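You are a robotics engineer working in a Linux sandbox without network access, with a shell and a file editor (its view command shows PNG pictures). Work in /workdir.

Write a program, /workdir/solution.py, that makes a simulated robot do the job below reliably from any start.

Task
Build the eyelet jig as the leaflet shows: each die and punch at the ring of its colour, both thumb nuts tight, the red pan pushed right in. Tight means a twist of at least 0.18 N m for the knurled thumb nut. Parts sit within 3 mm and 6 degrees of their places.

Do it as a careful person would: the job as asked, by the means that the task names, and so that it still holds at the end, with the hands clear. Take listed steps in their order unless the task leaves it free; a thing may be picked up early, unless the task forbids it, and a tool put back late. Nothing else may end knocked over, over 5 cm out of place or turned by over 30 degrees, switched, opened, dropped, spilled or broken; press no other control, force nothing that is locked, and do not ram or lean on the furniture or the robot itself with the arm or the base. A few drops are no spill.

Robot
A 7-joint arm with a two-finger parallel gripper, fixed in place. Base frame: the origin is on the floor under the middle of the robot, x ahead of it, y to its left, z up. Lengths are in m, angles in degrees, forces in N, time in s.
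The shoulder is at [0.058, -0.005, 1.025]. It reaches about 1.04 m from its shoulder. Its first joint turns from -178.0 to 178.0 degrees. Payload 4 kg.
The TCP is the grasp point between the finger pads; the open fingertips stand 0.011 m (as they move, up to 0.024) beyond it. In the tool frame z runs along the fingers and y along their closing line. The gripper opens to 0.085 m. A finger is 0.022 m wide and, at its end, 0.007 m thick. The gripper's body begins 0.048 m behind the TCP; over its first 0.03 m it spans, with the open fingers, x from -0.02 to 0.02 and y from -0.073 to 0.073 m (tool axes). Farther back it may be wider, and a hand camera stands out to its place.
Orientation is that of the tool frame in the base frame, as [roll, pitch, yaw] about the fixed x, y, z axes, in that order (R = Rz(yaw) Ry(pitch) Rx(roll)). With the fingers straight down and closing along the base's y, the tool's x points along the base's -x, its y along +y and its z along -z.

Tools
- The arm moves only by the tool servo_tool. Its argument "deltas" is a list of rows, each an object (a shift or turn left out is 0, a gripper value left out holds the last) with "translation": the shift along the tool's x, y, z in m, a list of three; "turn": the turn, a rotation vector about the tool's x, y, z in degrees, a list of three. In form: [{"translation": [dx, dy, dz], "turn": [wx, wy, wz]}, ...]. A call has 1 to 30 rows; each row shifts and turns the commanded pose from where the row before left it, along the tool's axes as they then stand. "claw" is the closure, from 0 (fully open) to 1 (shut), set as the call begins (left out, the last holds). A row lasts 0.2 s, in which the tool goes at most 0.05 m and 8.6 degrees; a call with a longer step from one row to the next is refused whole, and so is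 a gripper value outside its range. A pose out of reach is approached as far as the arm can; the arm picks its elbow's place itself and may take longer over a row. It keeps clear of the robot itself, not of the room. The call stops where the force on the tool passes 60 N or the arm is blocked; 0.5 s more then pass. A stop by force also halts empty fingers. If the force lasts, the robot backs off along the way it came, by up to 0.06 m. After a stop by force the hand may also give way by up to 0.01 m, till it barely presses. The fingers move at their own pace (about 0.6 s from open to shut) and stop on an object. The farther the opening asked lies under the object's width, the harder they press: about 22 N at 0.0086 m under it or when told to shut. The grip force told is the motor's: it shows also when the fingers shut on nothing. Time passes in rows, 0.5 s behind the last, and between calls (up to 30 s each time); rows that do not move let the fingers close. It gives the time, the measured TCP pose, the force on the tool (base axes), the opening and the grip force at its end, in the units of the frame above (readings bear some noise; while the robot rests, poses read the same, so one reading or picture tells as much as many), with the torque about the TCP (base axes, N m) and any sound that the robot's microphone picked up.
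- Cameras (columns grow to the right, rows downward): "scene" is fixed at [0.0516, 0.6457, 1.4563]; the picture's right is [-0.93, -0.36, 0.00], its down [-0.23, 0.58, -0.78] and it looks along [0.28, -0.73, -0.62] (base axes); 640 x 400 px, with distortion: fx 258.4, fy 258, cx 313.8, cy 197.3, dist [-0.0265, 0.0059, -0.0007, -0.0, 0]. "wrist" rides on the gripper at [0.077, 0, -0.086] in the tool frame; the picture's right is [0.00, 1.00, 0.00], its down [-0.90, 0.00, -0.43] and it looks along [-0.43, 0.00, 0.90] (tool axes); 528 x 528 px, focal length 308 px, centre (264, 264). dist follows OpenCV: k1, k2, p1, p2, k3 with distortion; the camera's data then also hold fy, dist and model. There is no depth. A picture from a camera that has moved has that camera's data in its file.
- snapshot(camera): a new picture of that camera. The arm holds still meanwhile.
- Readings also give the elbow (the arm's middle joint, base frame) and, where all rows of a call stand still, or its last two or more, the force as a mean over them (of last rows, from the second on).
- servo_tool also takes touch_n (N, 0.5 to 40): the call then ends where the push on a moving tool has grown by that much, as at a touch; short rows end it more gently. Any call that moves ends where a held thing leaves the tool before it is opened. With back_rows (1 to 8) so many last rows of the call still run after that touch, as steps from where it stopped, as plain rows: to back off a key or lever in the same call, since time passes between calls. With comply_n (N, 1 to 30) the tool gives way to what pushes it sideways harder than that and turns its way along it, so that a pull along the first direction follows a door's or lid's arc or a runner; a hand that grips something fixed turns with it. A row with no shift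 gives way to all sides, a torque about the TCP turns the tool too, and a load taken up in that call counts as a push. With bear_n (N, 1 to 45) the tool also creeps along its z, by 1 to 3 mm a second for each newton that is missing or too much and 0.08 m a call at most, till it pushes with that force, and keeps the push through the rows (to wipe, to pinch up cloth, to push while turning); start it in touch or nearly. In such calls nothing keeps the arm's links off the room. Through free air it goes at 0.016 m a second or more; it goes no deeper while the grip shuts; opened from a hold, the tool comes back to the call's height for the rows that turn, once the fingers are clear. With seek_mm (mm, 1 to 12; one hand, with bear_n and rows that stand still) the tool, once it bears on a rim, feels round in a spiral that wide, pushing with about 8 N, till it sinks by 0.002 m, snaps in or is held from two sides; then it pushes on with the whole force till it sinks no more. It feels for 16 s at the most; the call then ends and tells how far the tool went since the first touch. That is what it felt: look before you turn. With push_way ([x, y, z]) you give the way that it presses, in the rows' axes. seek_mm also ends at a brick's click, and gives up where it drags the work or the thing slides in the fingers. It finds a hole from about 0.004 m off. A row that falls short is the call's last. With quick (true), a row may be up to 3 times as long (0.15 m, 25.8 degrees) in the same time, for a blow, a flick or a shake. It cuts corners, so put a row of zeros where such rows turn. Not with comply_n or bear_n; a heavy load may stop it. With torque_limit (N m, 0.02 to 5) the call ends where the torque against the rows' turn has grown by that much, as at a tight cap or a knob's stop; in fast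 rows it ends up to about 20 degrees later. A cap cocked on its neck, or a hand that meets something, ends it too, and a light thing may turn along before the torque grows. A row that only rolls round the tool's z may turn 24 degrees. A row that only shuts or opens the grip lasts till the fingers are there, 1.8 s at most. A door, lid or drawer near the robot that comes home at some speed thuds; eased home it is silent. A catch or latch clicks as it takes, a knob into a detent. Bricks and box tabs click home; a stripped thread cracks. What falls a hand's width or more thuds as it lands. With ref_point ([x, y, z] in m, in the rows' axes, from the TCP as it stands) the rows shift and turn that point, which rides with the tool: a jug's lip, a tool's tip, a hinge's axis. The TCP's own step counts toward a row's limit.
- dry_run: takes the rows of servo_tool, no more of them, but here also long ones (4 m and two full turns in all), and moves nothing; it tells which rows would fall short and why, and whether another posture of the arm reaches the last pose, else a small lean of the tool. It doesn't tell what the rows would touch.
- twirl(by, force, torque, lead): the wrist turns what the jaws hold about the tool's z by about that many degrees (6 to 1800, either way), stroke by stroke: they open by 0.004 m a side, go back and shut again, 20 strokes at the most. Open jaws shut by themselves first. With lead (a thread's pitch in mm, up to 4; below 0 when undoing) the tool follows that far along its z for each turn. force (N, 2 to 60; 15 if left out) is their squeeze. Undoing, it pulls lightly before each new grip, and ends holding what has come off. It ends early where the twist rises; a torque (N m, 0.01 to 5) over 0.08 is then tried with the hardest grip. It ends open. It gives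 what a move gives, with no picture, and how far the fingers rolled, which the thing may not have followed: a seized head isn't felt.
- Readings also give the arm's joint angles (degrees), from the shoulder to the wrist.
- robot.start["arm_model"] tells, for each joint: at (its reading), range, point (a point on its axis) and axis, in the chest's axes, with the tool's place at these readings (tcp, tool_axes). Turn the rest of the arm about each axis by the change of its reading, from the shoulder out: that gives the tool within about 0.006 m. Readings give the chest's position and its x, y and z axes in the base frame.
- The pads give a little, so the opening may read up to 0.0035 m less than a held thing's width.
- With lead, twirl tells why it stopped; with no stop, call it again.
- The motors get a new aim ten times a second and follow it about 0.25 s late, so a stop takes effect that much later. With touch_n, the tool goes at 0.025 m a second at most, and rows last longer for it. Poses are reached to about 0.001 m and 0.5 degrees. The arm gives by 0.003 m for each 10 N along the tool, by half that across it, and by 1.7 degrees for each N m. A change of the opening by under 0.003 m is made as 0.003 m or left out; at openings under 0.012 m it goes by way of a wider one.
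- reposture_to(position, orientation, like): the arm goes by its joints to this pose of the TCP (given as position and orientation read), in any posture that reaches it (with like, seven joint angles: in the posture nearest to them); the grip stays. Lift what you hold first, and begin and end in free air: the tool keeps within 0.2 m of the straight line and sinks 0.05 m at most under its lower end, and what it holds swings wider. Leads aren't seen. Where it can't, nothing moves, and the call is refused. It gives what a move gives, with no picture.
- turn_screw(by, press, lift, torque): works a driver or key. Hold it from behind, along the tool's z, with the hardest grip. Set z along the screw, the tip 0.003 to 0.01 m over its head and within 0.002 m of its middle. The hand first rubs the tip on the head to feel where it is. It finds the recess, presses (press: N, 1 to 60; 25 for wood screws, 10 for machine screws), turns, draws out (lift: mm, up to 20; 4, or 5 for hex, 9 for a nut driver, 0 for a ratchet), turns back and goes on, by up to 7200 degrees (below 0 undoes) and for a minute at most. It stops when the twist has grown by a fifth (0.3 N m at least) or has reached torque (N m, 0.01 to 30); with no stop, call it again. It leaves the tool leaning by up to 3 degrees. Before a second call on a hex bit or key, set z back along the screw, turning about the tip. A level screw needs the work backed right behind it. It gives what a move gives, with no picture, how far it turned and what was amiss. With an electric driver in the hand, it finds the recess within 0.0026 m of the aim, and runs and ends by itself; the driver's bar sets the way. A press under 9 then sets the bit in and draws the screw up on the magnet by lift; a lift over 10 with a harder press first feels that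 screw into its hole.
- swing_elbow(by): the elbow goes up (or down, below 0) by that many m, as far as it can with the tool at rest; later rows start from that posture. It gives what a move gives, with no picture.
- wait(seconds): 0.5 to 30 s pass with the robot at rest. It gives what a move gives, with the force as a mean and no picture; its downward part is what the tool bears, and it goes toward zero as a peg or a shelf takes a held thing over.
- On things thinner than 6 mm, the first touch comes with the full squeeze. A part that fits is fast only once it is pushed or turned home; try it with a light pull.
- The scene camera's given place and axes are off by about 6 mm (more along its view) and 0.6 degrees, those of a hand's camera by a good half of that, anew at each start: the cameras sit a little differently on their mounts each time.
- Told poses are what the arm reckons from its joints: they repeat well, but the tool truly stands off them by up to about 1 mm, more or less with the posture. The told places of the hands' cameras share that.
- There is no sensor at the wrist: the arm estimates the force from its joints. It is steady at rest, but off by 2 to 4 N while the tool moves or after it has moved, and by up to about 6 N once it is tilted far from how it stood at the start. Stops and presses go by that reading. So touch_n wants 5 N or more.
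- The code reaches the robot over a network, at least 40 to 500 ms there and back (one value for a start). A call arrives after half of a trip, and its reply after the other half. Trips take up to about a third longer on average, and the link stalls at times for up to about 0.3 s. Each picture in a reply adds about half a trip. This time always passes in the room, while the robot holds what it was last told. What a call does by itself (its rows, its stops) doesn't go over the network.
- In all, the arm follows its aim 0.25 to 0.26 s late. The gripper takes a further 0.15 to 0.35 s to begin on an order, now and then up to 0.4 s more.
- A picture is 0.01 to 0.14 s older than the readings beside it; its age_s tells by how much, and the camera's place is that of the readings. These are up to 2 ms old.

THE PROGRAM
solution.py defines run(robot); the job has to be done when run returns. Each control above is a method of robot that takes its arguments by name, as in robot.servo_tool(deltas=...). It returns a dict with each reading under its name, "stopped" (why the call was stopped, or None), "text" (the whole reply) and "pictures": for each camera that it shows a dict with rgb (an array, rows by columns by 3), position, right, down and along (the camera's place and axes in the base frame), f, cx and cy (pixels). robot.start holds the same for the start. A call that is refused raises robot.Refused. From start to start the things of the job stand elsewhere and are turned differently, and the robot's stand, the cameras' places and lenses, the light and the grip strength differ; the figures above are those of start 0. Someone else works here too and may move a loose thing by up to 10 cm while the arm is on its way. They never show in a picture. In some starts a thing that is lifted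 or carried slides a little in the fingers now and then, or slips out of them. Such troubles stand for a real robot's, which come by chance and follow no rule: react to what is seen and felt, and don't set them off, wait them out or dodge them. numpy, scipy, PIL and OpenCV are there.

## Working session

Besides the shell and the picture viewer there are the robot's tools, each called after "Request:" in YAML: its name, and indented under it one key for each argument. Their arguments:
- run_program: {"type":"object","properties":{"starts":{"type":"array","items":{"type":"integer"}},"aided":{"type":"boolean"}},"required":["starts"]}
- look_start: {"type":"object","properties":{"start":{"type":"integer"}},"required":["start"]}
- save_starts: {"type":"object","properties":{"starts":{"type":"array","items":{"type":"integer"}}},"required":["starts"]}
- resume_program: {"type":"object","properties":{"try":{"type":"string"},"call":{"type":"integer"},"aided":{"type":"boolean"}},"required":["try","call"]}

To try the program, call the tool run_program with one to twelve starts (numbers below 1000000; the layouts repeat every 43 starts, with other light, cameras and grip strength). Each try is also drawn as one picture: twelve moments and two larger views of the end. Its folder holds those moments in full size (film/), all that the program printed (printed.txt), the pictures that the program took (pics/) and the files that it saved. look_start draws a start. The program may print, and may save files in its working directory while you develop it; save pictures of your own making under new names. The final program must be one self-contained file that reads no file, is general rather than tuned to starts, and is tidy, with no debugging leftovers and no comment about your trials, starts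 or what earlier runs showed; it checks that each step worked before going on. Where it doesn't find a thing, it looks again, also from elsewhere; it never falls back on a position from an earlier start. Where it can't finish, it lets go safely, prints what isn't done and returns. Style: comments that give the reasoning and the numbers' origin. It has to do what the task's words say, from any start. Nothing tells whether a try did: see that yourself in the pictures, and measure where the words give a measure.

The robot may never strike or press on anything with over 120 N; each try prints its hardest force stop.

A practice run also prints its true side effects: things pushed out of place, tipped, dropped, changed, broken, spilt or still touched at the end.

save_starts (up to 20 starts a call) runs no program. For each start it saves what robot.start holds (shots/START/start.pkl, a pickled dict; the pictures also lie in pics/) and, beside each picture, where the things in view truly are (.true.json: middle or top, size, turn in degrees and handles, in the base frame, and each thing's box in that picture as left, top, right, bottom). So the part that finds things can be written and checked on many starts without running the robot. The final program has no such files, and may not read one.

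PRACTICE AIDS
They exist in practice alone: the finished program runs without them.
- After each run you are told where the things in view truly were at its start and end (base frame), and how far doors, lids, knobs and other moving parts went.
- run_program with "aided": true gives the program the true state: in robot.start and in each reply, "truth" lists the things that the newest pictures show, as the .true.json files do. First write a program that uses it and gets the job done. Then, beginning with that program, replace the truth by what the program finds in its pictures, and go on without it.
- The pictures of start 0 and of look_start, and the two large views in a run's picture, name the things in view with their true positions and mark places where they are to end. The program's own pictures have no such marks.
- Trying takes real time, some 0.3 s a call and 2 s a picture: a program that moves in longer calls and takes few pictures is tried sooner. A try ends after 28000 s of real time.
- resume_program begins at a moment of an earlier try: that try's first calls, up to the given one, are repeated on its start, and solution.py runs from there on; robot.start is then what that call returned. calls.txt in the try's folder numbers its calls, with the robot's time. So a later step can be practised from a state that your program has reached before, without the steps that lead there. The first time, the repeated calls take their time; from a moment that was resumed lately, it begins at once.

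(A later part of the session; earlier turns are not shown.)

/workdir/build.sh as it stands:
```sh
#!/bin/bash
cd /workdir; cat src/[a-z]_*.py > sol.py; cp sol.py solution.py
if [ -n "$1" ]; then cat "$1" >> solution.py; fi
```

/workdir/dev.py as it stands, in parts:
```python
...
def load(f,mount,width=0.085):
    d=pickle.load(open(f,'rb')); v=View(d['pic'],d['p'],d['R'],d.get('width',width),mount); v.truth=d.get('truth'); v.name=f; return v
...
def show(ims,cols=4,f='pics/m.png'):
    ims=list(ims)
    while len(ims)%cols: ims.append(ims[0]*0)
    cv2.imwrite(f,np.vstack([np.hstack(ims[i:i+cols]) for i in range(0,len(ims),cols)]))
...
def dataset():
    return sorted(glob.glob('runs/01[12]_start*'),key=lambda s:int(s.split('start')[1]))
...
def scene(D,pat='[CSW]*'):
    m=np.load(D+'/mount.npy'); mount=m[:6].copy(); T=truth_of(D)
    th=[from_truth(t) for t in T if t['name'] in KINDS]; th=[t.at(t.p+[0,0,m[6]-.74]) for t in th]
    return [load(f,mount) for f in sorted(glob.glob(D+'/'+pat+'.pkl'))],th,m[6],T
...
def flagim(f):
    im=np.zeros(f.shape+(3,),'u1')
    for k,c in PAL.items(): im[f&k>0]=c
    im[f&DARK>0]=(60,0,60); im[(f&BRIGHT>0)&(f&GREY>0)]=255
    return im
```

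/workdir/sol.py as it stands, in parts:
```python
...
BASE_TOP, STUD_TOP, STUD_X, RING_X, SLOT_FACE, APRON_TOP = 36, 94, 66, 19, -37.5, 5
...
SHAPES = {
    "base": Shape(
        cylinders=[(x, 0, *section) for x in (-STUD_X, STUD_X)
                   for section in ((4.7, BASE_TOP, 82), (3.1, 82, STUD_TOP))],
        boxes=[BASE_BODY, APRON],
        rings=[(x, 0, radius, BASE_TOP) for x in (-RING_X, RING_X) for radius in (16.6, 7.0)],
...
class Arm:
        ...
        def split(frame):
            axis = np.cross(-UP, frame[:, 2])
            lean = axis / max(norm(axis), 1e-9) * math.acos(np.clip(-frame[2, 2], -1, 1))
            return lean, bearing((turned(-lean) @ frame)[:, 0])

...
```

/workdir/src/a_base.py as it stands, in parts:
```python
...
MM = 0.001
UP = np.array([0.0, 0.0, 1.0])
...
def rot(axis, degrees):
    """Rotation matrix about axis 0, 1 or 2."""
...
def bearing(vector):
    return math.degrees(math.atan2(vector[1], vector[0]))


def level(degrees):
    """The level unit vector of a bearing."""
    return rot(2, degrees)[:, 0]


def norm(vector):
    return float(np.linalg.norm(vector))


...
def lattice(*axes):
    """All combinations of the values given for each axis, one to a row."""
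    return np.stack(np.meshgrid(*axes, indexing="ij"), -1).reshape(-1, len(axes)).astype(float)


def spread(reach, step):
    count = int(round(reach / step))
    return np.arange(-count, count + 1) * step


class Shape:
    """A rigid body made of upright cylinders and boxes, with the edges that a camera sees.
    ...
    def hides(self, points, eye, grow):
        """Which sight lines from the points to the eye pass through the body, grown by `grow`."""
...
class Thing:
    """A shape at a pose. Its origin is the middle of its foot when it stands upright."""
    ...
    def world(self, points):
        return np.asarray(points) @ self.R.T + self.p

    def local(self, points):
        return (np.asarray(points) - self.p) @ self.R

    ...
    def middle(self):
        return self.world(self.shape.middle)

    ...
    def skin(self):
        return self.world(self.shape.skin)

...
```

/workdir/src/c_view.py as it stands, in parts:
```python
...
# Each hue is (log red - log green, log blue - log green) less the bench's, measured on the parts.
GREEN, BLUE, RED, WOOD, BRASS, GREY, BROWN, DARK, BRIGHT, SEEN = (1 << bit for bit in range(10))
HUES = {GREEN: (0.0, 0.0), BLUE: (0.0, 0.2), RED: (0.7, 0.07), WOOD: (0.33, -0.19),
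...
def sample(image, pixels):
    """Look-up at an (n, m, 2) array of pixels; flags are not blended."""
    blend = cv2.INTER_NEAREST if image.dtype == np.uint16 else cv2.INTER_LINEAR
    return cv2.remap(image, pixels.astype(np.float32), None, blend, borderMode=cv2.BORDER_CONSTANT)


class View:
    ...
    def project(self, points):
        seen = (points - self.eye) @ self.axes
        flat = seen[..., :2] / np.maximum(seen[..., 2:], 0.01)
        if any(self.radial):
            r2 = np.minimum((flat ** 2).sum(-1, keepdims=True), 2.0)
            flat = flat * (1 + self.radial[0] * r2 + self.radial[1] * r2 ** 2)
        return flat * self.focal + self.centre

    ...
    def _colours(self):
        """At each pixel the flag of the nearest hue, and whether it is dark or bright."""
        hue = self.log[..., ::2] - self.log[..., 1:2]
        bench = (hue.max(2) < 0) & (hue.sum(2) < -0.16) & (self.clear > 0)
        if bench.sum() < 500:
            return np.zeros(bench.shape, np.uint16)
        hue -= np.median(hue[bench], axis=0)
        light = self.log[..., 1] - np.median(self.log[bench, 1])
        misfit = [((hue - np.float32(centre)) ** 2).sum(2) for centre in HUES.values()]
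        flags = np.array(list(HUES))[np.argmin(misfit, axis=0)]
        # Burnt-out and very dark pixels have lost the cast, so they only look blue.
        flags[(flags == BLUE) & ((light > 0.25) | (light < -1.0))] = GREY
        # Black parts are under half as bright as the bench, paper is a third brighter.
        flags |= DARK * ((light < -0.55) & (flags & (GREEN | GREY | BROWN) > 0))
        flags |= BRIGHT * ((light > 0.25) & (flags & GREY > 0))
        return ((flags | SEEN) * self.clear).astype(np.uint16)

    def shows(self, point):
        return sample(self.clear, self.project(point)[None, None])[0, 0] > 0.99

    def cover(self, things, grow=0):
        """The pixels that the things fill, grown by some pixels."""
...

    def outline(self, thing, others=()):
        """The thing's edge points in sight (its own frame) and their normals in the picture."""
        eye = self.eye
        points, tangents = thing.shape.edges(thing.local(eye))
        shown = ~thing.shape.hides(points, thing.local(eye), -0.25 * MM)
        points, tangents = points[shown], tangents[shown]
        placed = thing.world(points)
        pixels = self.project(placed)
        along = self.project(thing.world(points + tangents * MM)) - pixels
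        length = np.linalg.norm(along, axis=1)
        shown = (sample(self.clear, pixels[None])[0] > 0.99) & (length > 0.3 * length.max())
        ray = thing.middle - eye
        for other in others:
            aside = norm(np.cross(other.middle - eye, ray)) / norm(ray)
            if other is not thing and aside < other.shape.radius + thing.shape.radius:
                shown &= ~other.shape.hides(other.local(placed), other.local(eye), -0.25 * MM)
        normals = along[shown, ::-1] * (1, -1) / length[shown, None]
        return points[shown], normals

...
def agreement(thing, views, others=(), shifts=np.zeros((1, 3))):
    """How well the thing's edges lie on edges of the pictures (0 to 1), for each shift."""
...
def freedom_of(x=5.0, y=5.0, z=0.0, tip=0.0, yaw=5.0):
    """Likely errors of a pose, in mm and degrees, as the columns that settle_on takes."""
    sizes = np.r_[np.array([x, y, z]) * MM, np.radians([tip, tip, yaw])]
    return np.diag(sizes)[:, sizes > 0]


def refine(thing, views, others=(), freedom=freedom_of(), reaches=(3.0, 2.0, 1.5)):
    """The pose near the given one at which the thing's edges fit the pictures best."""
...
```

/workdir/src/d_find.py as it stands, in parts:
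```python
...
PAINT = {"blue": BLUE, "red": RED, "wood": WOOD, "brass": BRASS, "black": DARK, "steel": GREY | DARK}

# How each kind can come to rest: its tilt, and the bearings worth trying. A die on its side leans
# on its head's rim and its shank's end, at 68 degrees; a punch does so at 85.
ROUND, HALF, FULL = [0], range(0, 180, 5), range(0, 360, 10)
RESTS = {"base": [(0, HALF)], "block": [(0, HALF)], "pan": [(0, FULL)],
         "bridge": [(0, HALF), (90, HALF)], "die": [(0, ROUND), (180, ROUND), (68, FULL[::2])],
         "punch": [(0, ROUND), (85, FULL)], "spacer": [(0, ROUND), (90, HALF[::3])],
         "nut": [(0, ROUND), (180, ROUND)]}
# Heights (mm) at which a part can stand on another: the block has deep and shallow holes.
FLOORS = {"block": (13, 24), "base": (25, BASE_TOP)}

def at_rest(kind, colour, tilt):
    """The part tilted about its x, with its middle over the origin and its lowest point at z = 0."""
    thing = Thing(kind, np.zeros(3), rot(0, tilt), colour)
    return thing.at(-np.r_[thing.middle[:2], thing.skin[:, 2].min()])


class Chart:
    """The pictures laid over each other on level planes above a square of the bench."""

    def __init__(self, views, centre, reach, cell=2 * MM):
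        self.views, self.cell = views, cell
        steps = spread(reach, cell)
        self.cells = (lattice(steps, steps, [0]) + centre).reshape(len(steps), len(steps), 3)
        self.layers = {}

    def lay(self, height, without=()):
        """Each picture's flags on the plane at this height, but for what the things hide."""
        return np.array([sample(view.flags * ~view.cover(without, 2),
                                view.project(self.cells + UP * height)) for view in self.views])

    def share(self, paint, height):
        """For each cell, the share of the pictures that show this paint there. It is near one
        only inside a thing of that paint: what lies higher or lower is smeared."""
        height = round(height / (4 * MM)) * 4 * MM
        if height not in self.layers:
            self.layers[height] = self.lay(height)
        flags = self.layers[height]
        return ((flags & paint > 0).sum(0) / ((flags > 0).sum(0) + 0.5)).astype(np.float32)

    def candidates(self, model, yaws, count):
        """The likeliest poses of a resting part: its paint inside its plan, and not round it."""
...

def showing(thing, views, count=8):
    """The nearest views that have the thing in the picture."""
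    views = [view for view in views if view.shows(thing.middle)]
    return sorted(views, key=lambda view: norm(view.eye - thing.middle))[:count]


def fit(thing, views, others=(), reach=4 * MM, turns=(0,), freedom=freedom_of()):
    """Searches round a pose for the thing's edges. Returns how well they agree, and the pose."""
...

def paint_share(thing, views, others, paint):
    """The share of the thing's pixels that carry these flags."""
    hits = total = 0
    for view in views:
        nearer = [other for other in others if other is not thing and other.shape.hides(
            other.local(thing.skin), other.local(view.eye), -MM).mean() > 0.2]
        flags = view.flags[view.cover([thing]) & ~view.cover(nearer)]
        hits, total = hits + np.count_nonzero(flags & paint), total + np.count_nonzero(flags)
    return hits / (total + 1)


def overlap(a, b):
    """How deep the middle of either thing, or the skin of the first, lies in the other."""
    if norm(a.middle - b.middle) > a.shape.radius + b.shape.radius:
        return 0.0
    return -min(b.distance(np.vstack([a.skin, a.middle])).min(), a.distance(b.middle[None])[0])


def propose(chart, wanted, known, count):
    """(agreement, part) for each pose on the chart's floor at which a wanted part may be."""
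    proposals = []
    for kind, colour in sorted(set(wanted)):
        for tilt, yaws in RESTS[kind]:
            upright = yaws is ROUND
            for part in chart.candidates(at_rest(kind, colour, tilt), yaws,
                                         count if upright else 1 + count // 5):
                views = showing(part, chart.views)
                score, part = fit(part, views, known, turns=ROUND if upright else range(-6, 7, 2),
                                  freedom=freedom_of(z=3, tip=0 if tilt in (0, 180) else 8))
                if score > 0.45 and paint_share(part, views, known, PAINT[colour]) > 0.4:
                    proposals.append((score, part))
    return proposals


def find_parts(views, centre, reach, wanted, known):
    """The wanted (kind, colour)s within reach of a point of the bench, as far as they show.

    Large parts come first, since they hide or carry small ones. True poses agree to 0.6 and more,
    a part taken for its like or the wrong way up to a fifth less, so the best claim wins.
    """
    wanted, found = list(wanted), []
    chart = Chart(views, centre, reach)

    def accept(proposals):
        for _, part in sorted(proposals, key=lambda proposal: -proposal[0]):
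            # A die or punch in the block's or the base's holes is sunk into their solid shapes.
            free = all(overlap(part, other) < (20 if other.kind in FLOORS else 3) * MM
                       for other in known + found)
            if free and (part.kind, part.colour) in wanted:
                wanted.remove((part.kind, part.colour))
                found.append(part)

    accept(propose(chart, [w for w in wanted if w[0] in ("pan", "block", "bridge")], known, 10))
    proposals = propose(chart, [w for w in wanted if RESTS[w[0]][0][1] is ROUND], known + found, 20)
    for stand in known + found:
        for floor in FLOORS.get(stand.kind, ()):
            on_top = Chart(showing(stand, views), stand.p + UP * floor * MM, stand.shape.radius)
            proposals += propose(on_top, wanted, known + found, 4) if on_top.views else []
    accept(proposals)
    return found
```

View /workdir/pics/m.png

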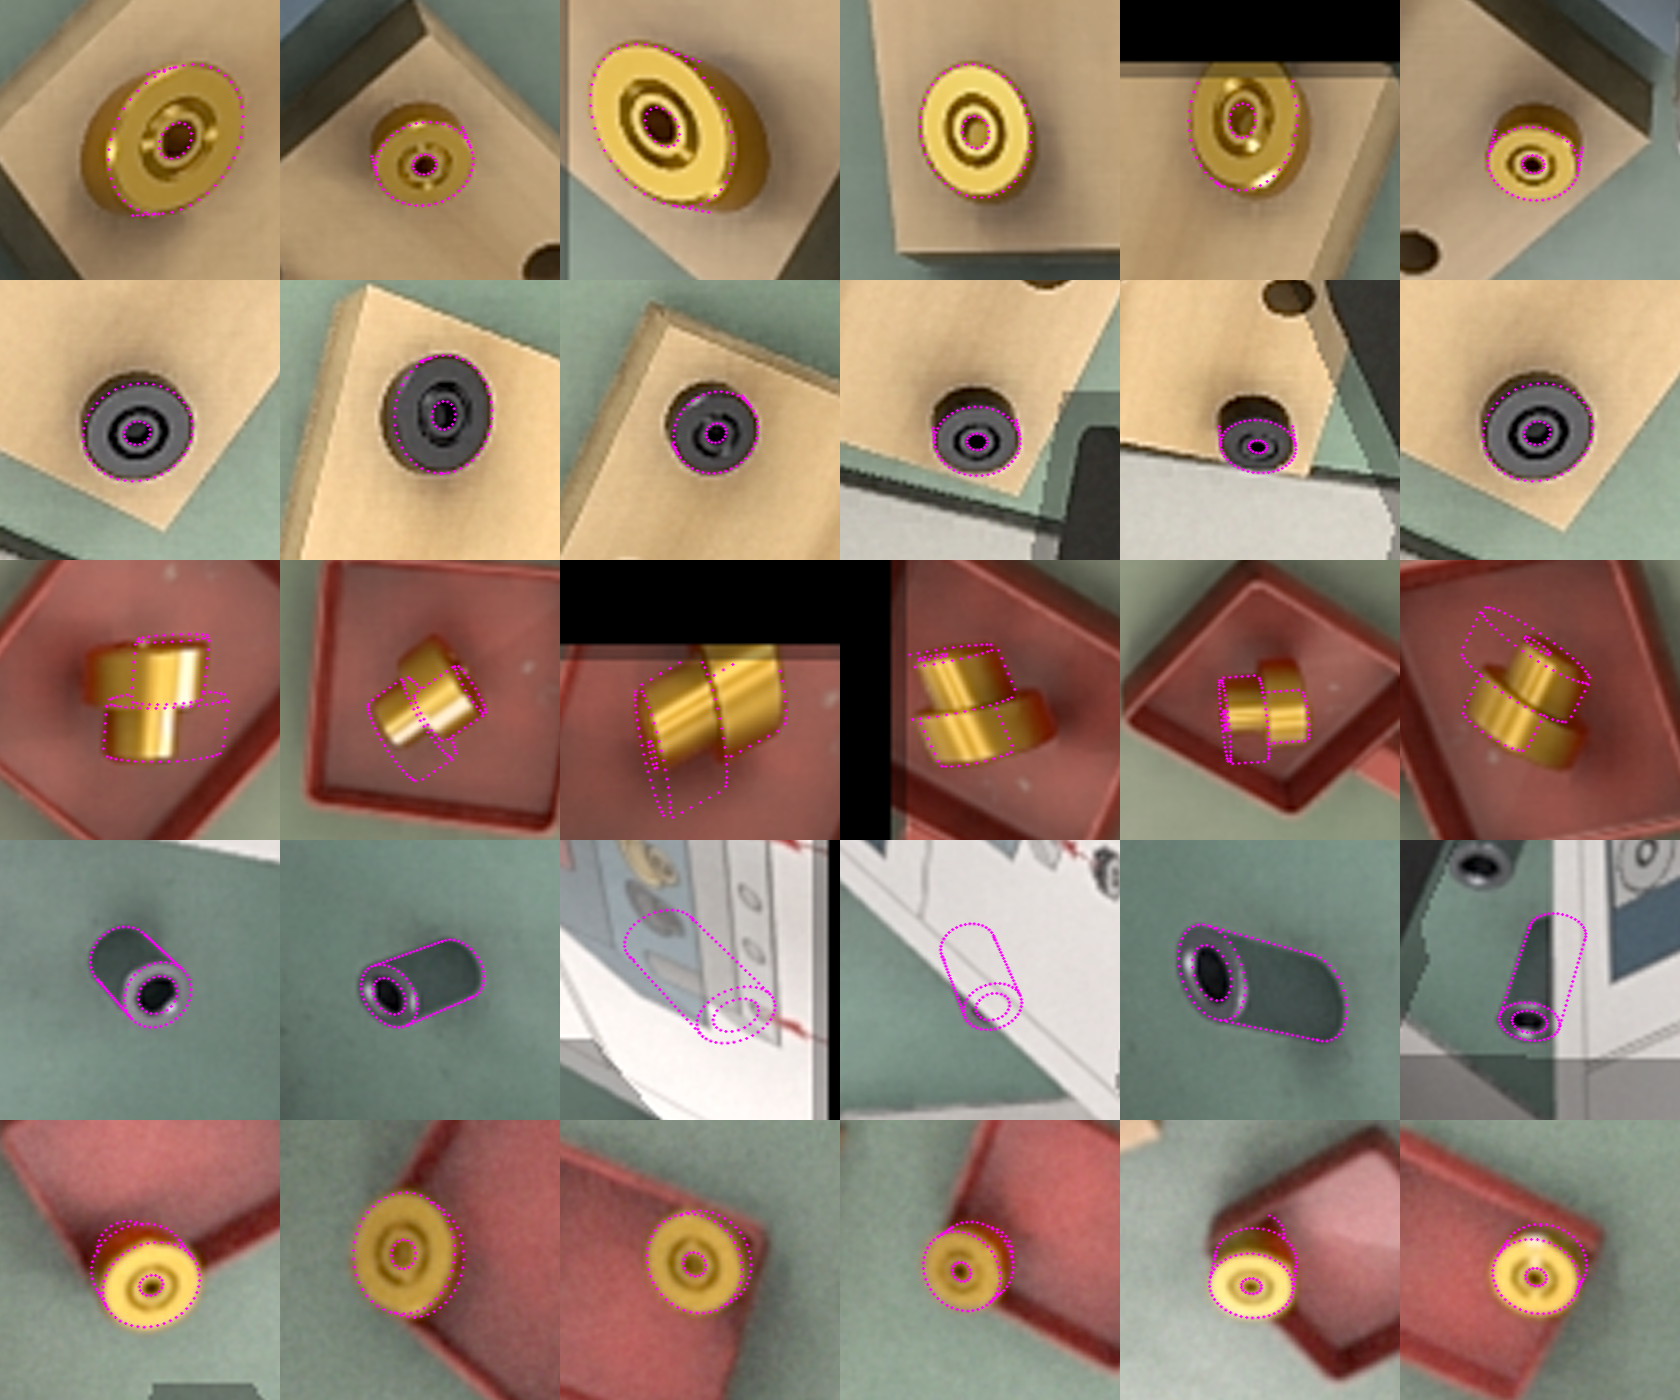

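```bash
cd /workdir && python - <<'EOF'
s=open('/workdir/src/d_find.py').read()
a=s.index("def paint_share"); b=s.index("def overlap")
s=s[:a]+'''def paint_share(thing, views, others, paint):
    """The share of the thing's visible points that carry these flags."""
    inner = np.vstack([0.7 * piece + 0.3 * piece.mean(0) for piece in thing.shape.pieces])
    inner, flags = thing.world(inner), [np.zeros(0, np.uint16)]
    for view in views:
        shown = view.unhidden(inner, thing, others)
        flags.append(sample(view.flags, view.project(inner)[None])[0, shown])
    flags = np.concatenate(flags)
    return np.count_nonzero(flags & paint) / (np.count_nonzero(flags) + 1)


'''+s[b:]
s=s.replace('''# How each kind can come to rest: its tilt, and the bearings worth trying. A die on its side leans
# on its head's rim and its shank's end, at 68 degrees; a punch does so at 85.''','''# How each kind can come to rest: its tilt, and the bearings worth trying. A die on its side stands
# on its head's rim, or leans on its shank's end too, at 68 degrees; a punch leans so at 85.''')
s=s.replace('''         "bridge": [(0, HALF), (90, HALF)], "die": [(0, ROUND), (180, ROUND), (68, FULL[::2])],
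         "punch": [(0, ROUND), (85, FULL)], "spacer": [(0, ROUND), (90, HALF[::3])],
         "nut": [(0, ROUND), (180, ROUND)]}''','''         "bridge": [(0, HALF), (90, HALF)], "punch": [(0, ROUND), (85, FULL)],
         "die": [(0, ROUND), (180, ROUND), (68, FULL[::2]), (90, FULL[::2])],
         "spacer": [(0, ROUND), (90, HALF[::3])],
         "nut": [(0, ROUND), (180, ROUND), (90, FULL[::2])]}''')
s=s.replace('''def showing(thing, views, count=8):
    """The nearest views that have the thing in the picture."""
    views = [view for view in views if view.shows(thing.middle)]''','''def showing(thing, views, count=8):
    """The nearest views that have the thing in the picture."""
    views = [view for view in views if view.shows(thing.middle)]''')
s=s.replace('''    def __init__(self, views, centre, reach, cell=2 * MM):
        self.views, self.cell = views, cell
        steps = spread(reach, cell)
        self.cells = (lattice(steps, steps, [0]) + centre).reshape(len(steps), len(steps), 3)
        self.layers = {}

    def lay(self, height, without=()):
        """Each picture's flags on the plane at this height, but for what the things hide."""
        return np.array([sample(view.flags * ~view.cover(without, 2),
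                                view.project(self.cells + UP * height)) for view in self.views])
''','''    def __init__(self, views, centre, reach, without=(), cell=2 * MM, yaw=0.0):
        """The pixels that the things `without` fill are left out."""
        self.views, self.cell, self.centre, self.R = views, cell, centre, rot(2, yaw)
        self.steps = spread(reach, cell)
        self.cells = lattice(self.steps, self.steps, [0]) @ self.R.T + centre
        self.cells = self.cells.reshape(len(self.steps), -1, 3)
        self.flags = [view.flags * ~view.cover(without, 2) for view in views]
        self.layers = {}

    def layer(self, height):
        """Each picture's flags on the plane at about this height."""
        height = round(height / (4 * MM)) * 4 * MM
        if height not in self.layers:
            self.layers[height] = np.array([sample(flags, view.project(self.cells + UP * height))
                                            for view, flags in zip(self.views, self.flags)])
        return self.layers[height]

    def read(self, values, points):
        """What a map over these cells holds under each point."""
        index = ((points - self.centre) @ self.R - self.steps[0]) / self.cell
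        return ndimage.map_coordinates(values, np.moveaxis(index[..., :2], -1, 0), order=1,
                                       mode="nearest")
''')
s=s.replace('''    def share(self, paint, height):''','''    def share(self, paint, height=0.0):''').replace('''        height = round(height / (4 * MM)) * 4 * MM
        if height not in self.layers:
            self.layers[height] = self.lay(height)
        flags = self.layers[height]
''','''        flags = self.layer(height)
''')
s=s.replace("    chart = Chart(views, centre, reach)\n","    chart = Chart(views, centre, reach, [thing for thing in known if thing.kind == \"leaflet\"])\n")
s+='''

def slab(kind, p, R, box):
    return Thing(kind, p, R, shape=Shape(boxes=[np.array(box) / MM], mesh=1e4))


def find_leaflets(views, base, azimuth):
    """The leaflets that lean at the back of the bench, the wall, and the bearing toward them.

    They stand in a row. The longest line with green before it and paper behind it gives the row;
    where paper begins near that line, or nothing was seen, there is a leaflet's foot.
    """
    chart = Chart(views, base.p, 0.3, [base])
    green, paper = (ndimage.maximum_filter(chart.share(paint) > 0.5, 5) for paint in (GREEN, BRIGHT))
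    edge = chart.cells[green & paper] - base.p
    bearings, bins = azimuth + spread(60, 0.5), np.arange(0.02, 0.3, 2 * MM)
    votes = np.array([np.histogram(edge @ level(way), bins)[0] for way in bearings], float)
    way, at = np.unravel_index(ndimage.gaussian_filter(votes, (0, 1)).argmax(), votes.shape)
    back = bearings[way]
    if votes[way, at] < 60:
        return [], azimuth
    chart = Chart(views, base.p + level(back) * bins[at + 1], 0.6, cell=3 * MM, yaw=back)
    band = (chart.steps > -0.03) & (chart.steps < 0.05)
    paper = ((chart.share(BRIGHT) > 0.5) & (chart.share(GREEN) < 0.1))[band]
    paper = ndimage.binary_opening(paper | (chart.share(SEEN)[band] == 0), np.ones((2, 11)))
    runs = ndimage.label(ndimage.maximum_filter1d(paper.any(0), 5))[0]
    # A leaflet is 0.32 m long and leans back by 30 degrees, till its top is near the wall.
    found = [slab("wall", chart.centre, chart.R, (0.175, 0.3, -1, 1, 0, 1))]
    for (run,) in ndimage.find_objects(runs):
        foot = np.median(chart.steps[band][paper[:, run].argmax(0)][paper[:, run].any(0)])
        right, left = chart.steps[run][[0, -1]] + np.array([6, -6]) * MM
        found.append(slab("leaflet", chart.centre + level(back) * (foot - 2 * MM),
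                          chart.R @ rot(1, 30), (0, 0.06, right, left, 0, 0.33)))
    return found, back


class Ground:
    """What else is on the bench, as distance maps: `room` from strange things, which are taken to
    be 30 mm high, and `inland` from all that isn't green bench."""

    HEIGHT = 30 * MM

    def __init__(self, views, centre, back, known):
        self.chart = chart = Chart(views, centre, 0.5, known, yaw=back)
        unseen = chart.share(SEEN) == 0
        under = np.zeros(unseen.shape, bool)
        for thing in known:
            if thing.kind in SHAPES:
                near = np.linalg.norm(chart.cells - thing.middle, axis=2) < thing.shape.radius + 0.03
                under[near] |= thing.distance(chart.cells[near] + UP * 5 * MM) < 0.02
        green = (chart.share(GREEN) > 0.3) | (unseen & under)
        # The next bench is plain grey, and the floor in front of the bench is no obstacle.
        flat = green | ndimage.binary_opening(chart.share(GREY) > 0.6, np.ones((20, 20)))
        flat[:np.argmax(green.sum(1) > 50) + 3] = True
        # Specks and the crack between the benches are under 12 mm wide.
        strange = ndimage.binary_opening(~flat, np.ones((6, 6)))
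        self.room = self._distance(strange)
        self.inland = self._distance(ndimage.binary_opening(~green, np.ones((4, 4))))

    def _distance(self, mask):
        edt = ndimage.distance_transform_edt
        return (edt(~mask) - edt(mask)) * self.chart.cell

    def distance(self, points):
        above = points[:, 2] - self.chart.centre[2] - self.HEIGHT
        return np.maximum(self.chart.read(self.room, points), above)
'''
open('/workdir/src/d_find.py','w').write(s)
s=open('/workdir/src/c_view.py').read()
a=s.index("        ray = thing.middle - eye\n"); b=s.index("        normals = along[shown")
s=s[:a]+"        shown &= self.unhidden(placed, thing, others)\n"+s[b:]
s=s.replace('''    def outline(self''','''    def unhidden(self, points, thing, others):
        """Which of these points of the thing none of the others hides."""
        eye, shown = self.eye, np.ones(len(points), bool)
        ray = (thing.middle - eye) / norm(thing.middle - eye)
        for other in others:
            toward = other.middle - eye
            aside = norm(toward - ray * (toward @ ray))
            if other is not thing and aside < other.shape.radius + thing.shape.radius:
                shown &= ~other.shape.hides(other.local(points), other.local(eye), -0.25 * MM)
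        return shown

    def outline(self''')
open('/workdir/src/c_view.py','w').write(s)
EOF
./build.sh
cat > t8.py <<'EOF'
from dev import *
import time,sys
KIT=[('pan','red'),('block','wood'),('bridge','steel'),('die','brass'),('die','black'),('punch','brass'),('punch','black'),('spacer','steel'),('nut','steel'),('spacer','steel'),('nut','steel')]
for D in dataset()[int(sys.argv[1]):int(sys.argv[2])]:
    V,th,z,T=scene(D); b=[t for t in th if t.kind=='base'][0]; t0=time.time()
    b=refine(b,showing(b,V)); L,back=find_leaflets(V,b,bearing(b.p-[.058,0,0]))
    F=find_parts(V,b.p,.38,KIT,[b]+L); line=D[9:]+f' {len(F)} back {back:.1f}'
    lt=[t for t in T if t['name']=='eyelet jig leaflet']
    if lt:
        lt=lt[0]; l=min(L[1:],key=lambda l:norm(l.middle-lt['centre'])); n=level(lt['yaw']+90); c=np.array(lt['centre'])-n*.0825
        e=l.world([[0,l.shape.boxes[0,1,0],0],[0,l.shape.boxes[0,1,1],0]]); line+=f' leaf {((e-c)@rot(2,lt["yaw"]+90))[:,:2].ravel()*1000-[0,-210,0,210]}'
    for c in F:
        near=min(th,key=lambda t:norm(t.middle-c.middle)); d=c.middle-near.middle
        ok=str(near)==str(c) and norm(d)<.004 and abs(near.tilt-c.tilt)<10
        a=agreement(c,showing(c,V),F+[b]+L)[0]
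        line+=f" {c.kind[:3]}{a*100:.0f}"+('' if ok else f' !!{near} {d*1000} {c.tilt:.0f} {near.tilt:.0f}!!')
    G=Ground(V,b.p,back,[b]+F+L[1:]); print(line,round(time.time()-t0))
    im=np.zeros(G.room.shape+(3,),'u1')+90; im[G.inland>0]=(70,130,70); im[G.room<0]=(0,0,160); C=G.chart.cells
    for t in [b]+F+L: 
        for h in (.005,.02): im[t.distance(C.reshape(-1,3)+UP*h).reshape(C.shape[:2])<0]=255 if t in L else (255,200,0)
    pickle.dump(dict(im=im[::-1,::-1][100:400,15:-15].copy(),things=[b]+F,L=L,back=back),open(D+'/found.pk','wb'))
EOF
export OMP_NUM_THREADS=1; (python t8.py 0 8 > o1.txt &  python t8.py 8 15 > o2.txt; wait; cat o1.txt o2.txt); python -c "
from dev import *
show([pickle.load(open(D+'/found.pk','rb'))['im'] for D in dataset()],4)"
```

```text
start43 11 back 0.3 leaf [ 11.11 252.14  10.74 -92.86] bri93 pan90 blo88 spa89 spa88 die86 die82 pun81 nut78 nut75 pun72 13
start45 11 back 0.4 leaf [ 2.69  1.38  6.83 -1.64] bri96 pan87 blo58 spa86 die82 pun82 spa80 nut78 pun77 nut77 die74 15
start47 11 back 0.3 leaf [ 5.44 97.81  3.96  4.81] bri95 pan88 blo90 spa85 die85 die84 pun81 nut78 spa77 nut77 pun72 13
start48 11 back 0.6 leaf [   4.08   96.03    4.75 -236.97] bri95 blo92 pan89 !!pan [-0.06  0.27 -5.88] 0 0!! pun87 spa84 spa84 die80 nut79 nut78 die72 !!black die [-1.16  0.55 -9.79] 0 180!! pun63 13
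start55 11 back -1.9 leaf [ 32.45 259.96  34.76 -91.08] bri95 blo91 pan86 spa87 die85 pun81 spa81 pun79 nut79 nut75 die64 14
start56 11 back -0.3 leaf [ 2.74  2.38  4.63 -0.63] blo93 bri91 pan88 pun83 nut83 spa82 nut78 die78 spa77 die72 !!base [ 11.43 -19.12 -19.72] 180 0!! pun77 13
start64 11 back -0.1 leaf [   3.1     0.31    3.44 -104.69] bri95 blo89 pan84 die84 spa80 pun79 nut78 spa76 nut76 pun69 die63 15
start67 11 back 1.5 leaf [  2.99   0.47   5.78 -80.54] bri93 blo91 pan84 spa86 spa85 die84 pun81 die79 nut76 nut76 pun68 13
start68 11 back 0.3 leaf [-0.58  3.15  4.38  0.12] bri92 pan89 blo90 pun82 die81 pun79 spa78 nut75 nut73 spa72 die70 13
start69 11 back 0.0 leaf [3.69 0.46 3.45 0.46] bri94 blo91 pan87 !!pan [ 0.75 -0.26 -4.74] 0 0!! die85 spa83 pun83 die82 spa81 nut77 nut77 pun74 14
start71 11 back -1.7 leaf [   3.38   88.98    4.37 -253.03] bri95 blo88 pan84 spa88 nut79 die79 spa77 nut75 pun75 pun73 die56 13
start79 11 back 45.4 leaf [  4.51 233.93   3.7  -75.07] blo92 bri86 pan84 pun82 die81 nut79 nut77 spa76 pun74 spa74 die60 14
start81 11 back 0.0 leaf [  14.32  109.59   14.28 -259.41] bri92 blo89 pan83 nut82 pun80 spa77 spa76 pun76 die66 !!base [ 11.61 -18.33 -18.17] 180 0!! nut72 die61 14Traceback (most recent call last):
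  File "/workdir/t8.py", line 10, in <module>
    lt=lt[0]; l=min(L[1:],key=lambda l:norm(l.middle-lt['centre'])); n=level(lt['yaw']+90); c=np.array(lt['centre'])-n*.0825
                ~~~^^^^^^^^^^^^^^^^^^^^^^^^^^^^^^^^^^^^^^^^^^^^^^^^
ValueError: min() iterable argument is empty
Traceback (most recent call last):
  File "<string>", line 3, in <module>
    show([pickle.load(open(D+'/found.pk','rb'))['im'] for D in dataset()],4)
                      ~~~~^^^^^^^^^^^^^^^^^^^^
FileNotFoundError: [Errno 2] No such file or directory: 'runs/012_start83/found.pk'
```

View /workdir/pics/m.png

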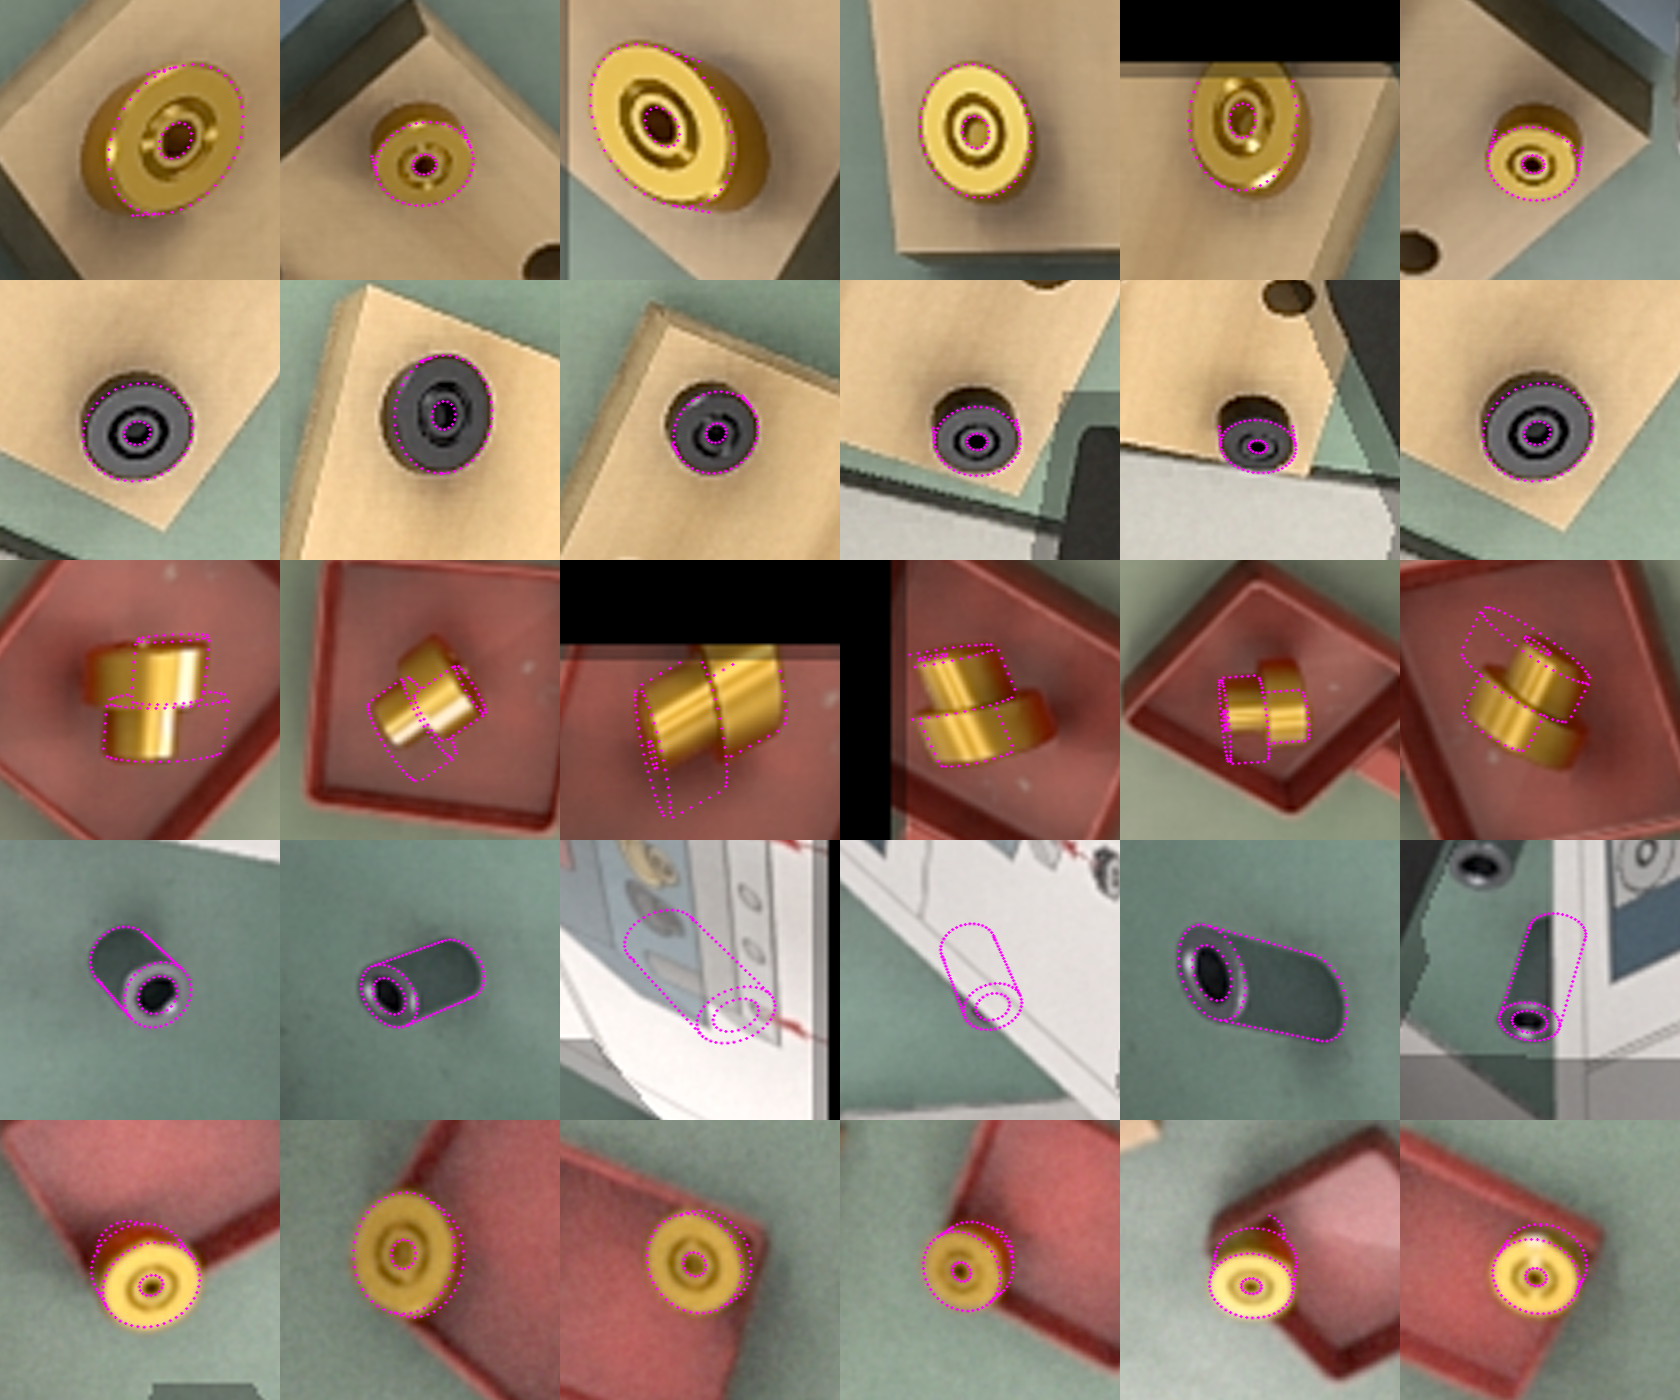

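```bash
cd /workdir && cat > t6.py <<'EOF'
from dev import *
import warnings; warnings.simplefilter('ignore')
ims=[]
for D in dataset():
    V,th,z,T=scene(D); b=[t for t in th if t.kind=='base'][0]
    Rb=rot(2,45 if '79' in D else 0)
    G=lattice(np.arange(110,-1,-1)*.002,np.arange(.55,-.55,-.002),[0])@Rb.T+b.p; G=G.reshape(111,-1,3)
    st=[]
    for v in V:
        g=v.flags&GREEN>0; L=v.log[...,1]-np.median(v.log[g,1])
        px=v.project(G); c=sample(L,px); c[sample(v.clear,px)<.99]=np.nan; st.append(c)
    im=np.nan_to_num(np.nanmedian(st,0),nan=-1); im=cv2.applyColorMap(np.clip((im+.3)/.9*255,0,255).astype('u1'),cv2.COLORMAP_TURBO)
    cv2.putText(im,D.split('start')[1],(10,100),0,0.7,(255,255,255),2); ims.append(im)
ims.append(cv2.applyColorMap(np.tile(np.linspace(0,255,im.shape[1]).astype('u1'),(111,1)),cv2.COLORMAP_TURBO))
show(ims,3)
EOF
time python t6.py
```

```text
real	0m19.362s
user	0m20.638s
sys	0m0.311s
```

View /workdir/pics/m.png

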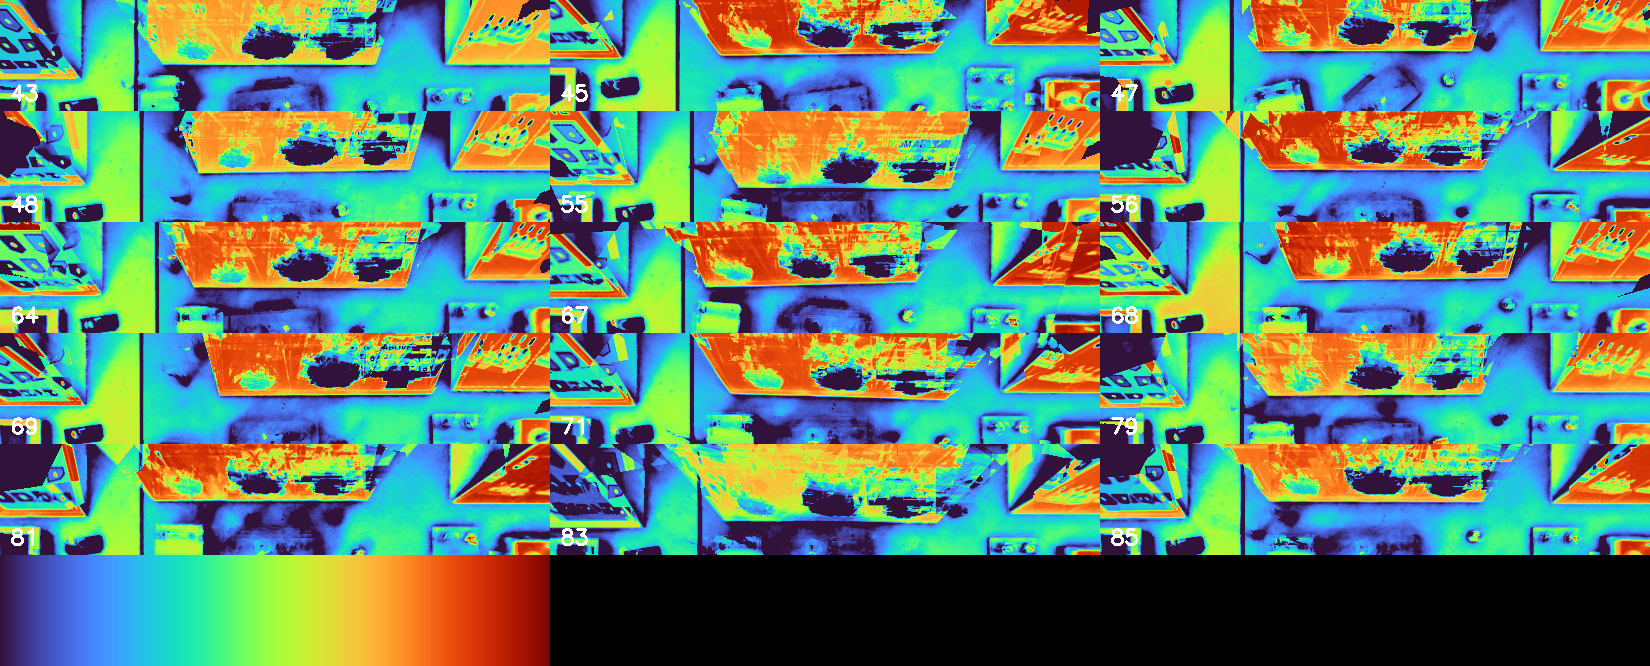

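```bash
cd /workdir && python - <<'EOF'
s=open('/workdir/src/c_view.py').read()
s=s.replace("DARK, BRIGHT, SEEN = (1 << bit for bit in range(10))","DARK, SEEN = (1 << bit for bit in range(9))")
s=s.replace('''        # Black parts are under half as bright as the bench, paper is a third brighter.''','''        # Black parts are under half as bright as the bench.''').replace('''        flags |= BRIGHT * ((light > 0.25) & (flags & GREY > 0))
''','').replace("and whether it is dark or bright","and whether it is dark")
open('/workdir/src/c_view.py','w').write(s)
s=open('/workdir/src/d_find.py').read()
a=s.index("def find_leaflets"); b=s.index("class Ground")
s=s[:a]+'''def paper_feet(chart, way):
    """The cells at which most pictures step up to light grey, going toward the bearing `way`."""
    steps, seen = 0, 0.5
    for view, flags in zip(chart.views, chart.flags):
        front, rear = (view.project(chart.cells + level(way) * side * 4 * MM) for side in (-1, 1))
        both = (sample(flags, front) > 0) & (sample(flags, rear) > 0)
        rise = (sample(view.log, rear) - sample(view.log, front))[..., 1]
        steps, seen = steps + (both & (rise > 0.15) & (sample(flags, rear) & GREY > 0)), seen + both
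    return steps / seen > 0.55


def find_leaflets(views, base, azimuth):
    """The wall and the leaflets that lean before it, and the bearing toward them.

    They stand in a row behind the base. The longest straight foot gives the row's direction.
    """
    chart = Chart(views, base.p, 0.3, [base], cell=3 * MM)
    feet = chart.cells[paper_feet(chart, azimuth)] - base.p
    ways, bins = azimuth + spread(60, 0.25), np.arange(0.02, 0.3, MM)
    votes = np.array([np.histogram(feet @ level(way), bins)[0] for way in ways], float)
    votes = ndimage.gaussian_filter(votes, 3)
    way, at = np.unravel_index(votes.argmax(), votes.shape)
    back = ways[way]
    if votes[way, at] < 10:
        return [], azimuth
    chart = Chart(views, base.p + level(back) * bins[at], 0.6, [base], 3 * MM, back)
    band = (chart.steps > -0.02) & (chart.steps < 0.06)
    feet = ndimage.binary_opening(paper_feet(chart, back)[band], np.ones((1, 10)))
    # Parts in front of a foot break it, but by less than the 60 mm between two leaflets.
    runs = ndimage.label(ndimage.binary_closing(feet.any(0), np.ones(15)))[0]
    # A leaflet is 0.42 by 0.32 m and leans back by 30 degrees, its top close to the wall.
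    found = [slab("wall", chart.centre, chart.R, (0.175, 0.3, -1, 1, 0, 1))]
    for (run,) in ndimage.find_objects(runs):
        foot = np.median(chart.steps[band][feet[:, run].argmax(0)][feet[:, run].any(0)])
        right, left = chart.steps[run][[0, -1]]
        unseen = max(0.42 - (left - right), 0)
        right, left = right - unseen * (right < 0), left + unseen * (left > 0)
        found.append(slab("leaflet", chart.centre + level(back) * foot, chart.R @ rot(1, 30),
                          (0, 0.06, right, left, 0, 0.33)))
    return found, back


'''+s[b:]
a=s.index("def overlap"); b=s.index("def slab")
s=s[:a]+'''def overlap(a, b):
    """How deep the middle of either thing, or the skin of the first, lies in the other."""
    if norm(a.middle - b.middle) > a.shape.radius + b.shape.radius:
        return 0.0
    return -min(b.distance(np.vstack([a.skin, a.middle])).min(), a.distance(b.middle[None])[0])


def fits_among(part, others, bench_z):
    """Whether the part can be there. The block's shape is solid, so its holes are allowed for."""
    sunk = {"die": 13 * MM, "punch": 21 * MM}.get(part.kind, 0) if part.tilt < 10 else 0
    return part.skin[:, 2].min() > bench_z - 3 * MM and all(
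        overlap(part, other) < 3 * MM + sunk * (other.kind == "block") for other in others)


def propose(chart, wanted, known, count):
    """(agreement, part) for each pose on the chart's floor at which a wanted part may be."""
    proposals = []
    for kind, colour in sorted(set(wanted)):
        for tilt, yaws in RESTS[kind]:
            upright, large = yaws is ROUND, kind in LARGE
            for part in chart.candidates(at_rest(kind, colour, tilt), yaws,
                                         count if upright else 2 + count // 5):
                views = showing(part, chart.views)
                score, part = fit(
                    part, views, known, (7 if large else 4) * MM, ROUND if upright else spread(6, 2),
                    freedom_of(z=0 if large else 3, tip=8 if 0 < tilt < 180 else 0))
                if score > 0.45 and paint_share(part, views, known, PAINT[colour]) > 0.4:
                    proposals.append((score, part))
    return proposals


def find_parts(views, centre, reach, wanted, known):
    """The wanted (kind, colour)s within reach of a point of the bench, as far as they show.

    Large parts come first, since they hide or carry small ones. True poses agree to 0.6 and more,
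    a part taken for its like or the wrong way up to a fifth less, so the best claim wins.
    """
    wanted, found = list(wanted), []
    chart = Chart(views, centre, reach, [thing for thing in known if thing.kind == "leaflet"])
    for large in (True, False):
        kinds = [(kind, colour) for kind, colour in wanted if (kind in LARGE) == large]
        proposals = propose(chart, kinds, known + found, 20)
        for stand in known + found:
            for floor in FLOORS.get(stand.kind, ()) if showing(stand, views) else ():
                top = Chart(showing(stand, views), stand.p + UP * floor * MM, stand.shape.radius)
                proposals += propose(top, kinds, known + found, 4)
        for _, part in sorted(proposals, key=lambda proposal: -proposal[0]):
            if (part.kind, part.colour) in wanted and fits_among(part, known + found, centre[2]):
                wanted.remove((part.kind, part.colour))
                found.append(part)
    return found


'''+s[b:]
s=s.replace('''FLOORS = {"block": (13, 24), "base": (25, BASE_TOP)}''','''FLOORS = {"block": (13, 24), "base": (BASE_TOP,)}
LARGE = ("base", "block", "pan", "bridge")''')
open('/workdir/src/d_find.py','w').write(s)
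EOF
./build.sh; sed -i 's/; im\[(f&BRIGHT>0)&(f&GREY>0)\]=255//' dev.py
export OMP_NUM_THREADS=1; (python t8.py 0 8 > o1.txt &  python t8.py 8 15 > o2.txt; wait; cat o1.txt o2.txt); python -c "
from dev import *
show([pickle.load(open(D+'/found.pk','rb'))['im'] for D in dataset()],4)"
```

```text
start43 11 back -0.2 leaf [ 0.63 -3.7   2.28  5.29] bri92 pan90 blo88 spa89 spa88 die86 die82 pun81 nut78 nut75 pun72 16
start45 11 back 0.7 leaf [-1.43 -7.1   0.97  4.9 ] bri96 pan88 blo58 spa86 die82 pun82 spa80 nut78 pun77 nut76 die74 17
start47 11 back 0.0 leaf [ 0.05 -1.72 -0.02  1.28] bri95 pan89 blo90 spa86 die85 die84 pun81 nut78 spa77 nut77 pun72 16
start48 11 back 0.8 leaf [-1.48 -2.5  -0.09  0.49] bri95 blo92 pan88 pun87 spa84 spa84 die80 nut79 nut78 die71 pun68 14
start55 11 back -0.4 leaf [-3.31 -1.23 -0.23  1.76] bri95 blo91 pan86 spa87 die84 pun81 spa81 pun79 nut79 nut75 die64 16
start56 11 back -0.3 leaf [-1.27 -0.61  0.66  5.39] blo93 bri90 pan88 pun83 nut83 spa82 nut78 die78 spa77 pun77 die63 14
start64 11 back -0.3 leaf [-4.03 -0.06 -1.72  2.93] bri95 blo89 pan83 die84 spa80 pun79 nut78 spa76 nut76 pun73 die63 16
start67 11 back 1.5 leaf [-3.03 -2.48  0.45  0.51] bri94 blo91 pan84 spa87 spa85 die84 pun81 die79 nut76 nut75 pun68 15
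start68 11 back 0.3 leaf [-2.62  0.17  2.42  3.14] bri92 blo90 pan88 pun82 die81 pun79 spa78 nut75 nut73 spa72 die70 15
start69 11 back 0.3 leaf [   5.36 -269.12    1.96    0.87] bri93 blo90 pan87 die84 spa83 pun83 die83 spa81 nut77 nut77 pun75 16
start71 11 back -1.7 leaf [-3.84 -6.94  1.74 11.02] bri95 pan85 blo88 spa88 nut79 die79 spa77 nut75 pun75 pun73 die56 17
start79 11 back 45.4 leaf [ 0.24 -3.11 -2.89  5.88] blo92 bri85 pan84 pun82 die81 nut79 nut77 spa76 pun74 spa74 die61 15
start81 11 back 0.0 leaf [ 0.41 -1.42  0.07  7.58] bri92 blo89 pan84 nut82 pun80 spa77 spa76 pun76 nut72 die61 die60 15
start83 11 back -0.5 leaf [-3.19  0.33  0.77  0.31] bri94 pan87 blo89 die84 nut79 nut77 pun76 spa75 pun72 die71 spa62 !!bridge [  81.56 -118.63   10.83] 0 0!! 16
start85 11 back -0.2 leaf [-1.87 -1.51 -0.36  4.49] bri93 pan87 blo88 nut85 die83 spa81 pun80 pun81 nut75 die70 spa69 17
```

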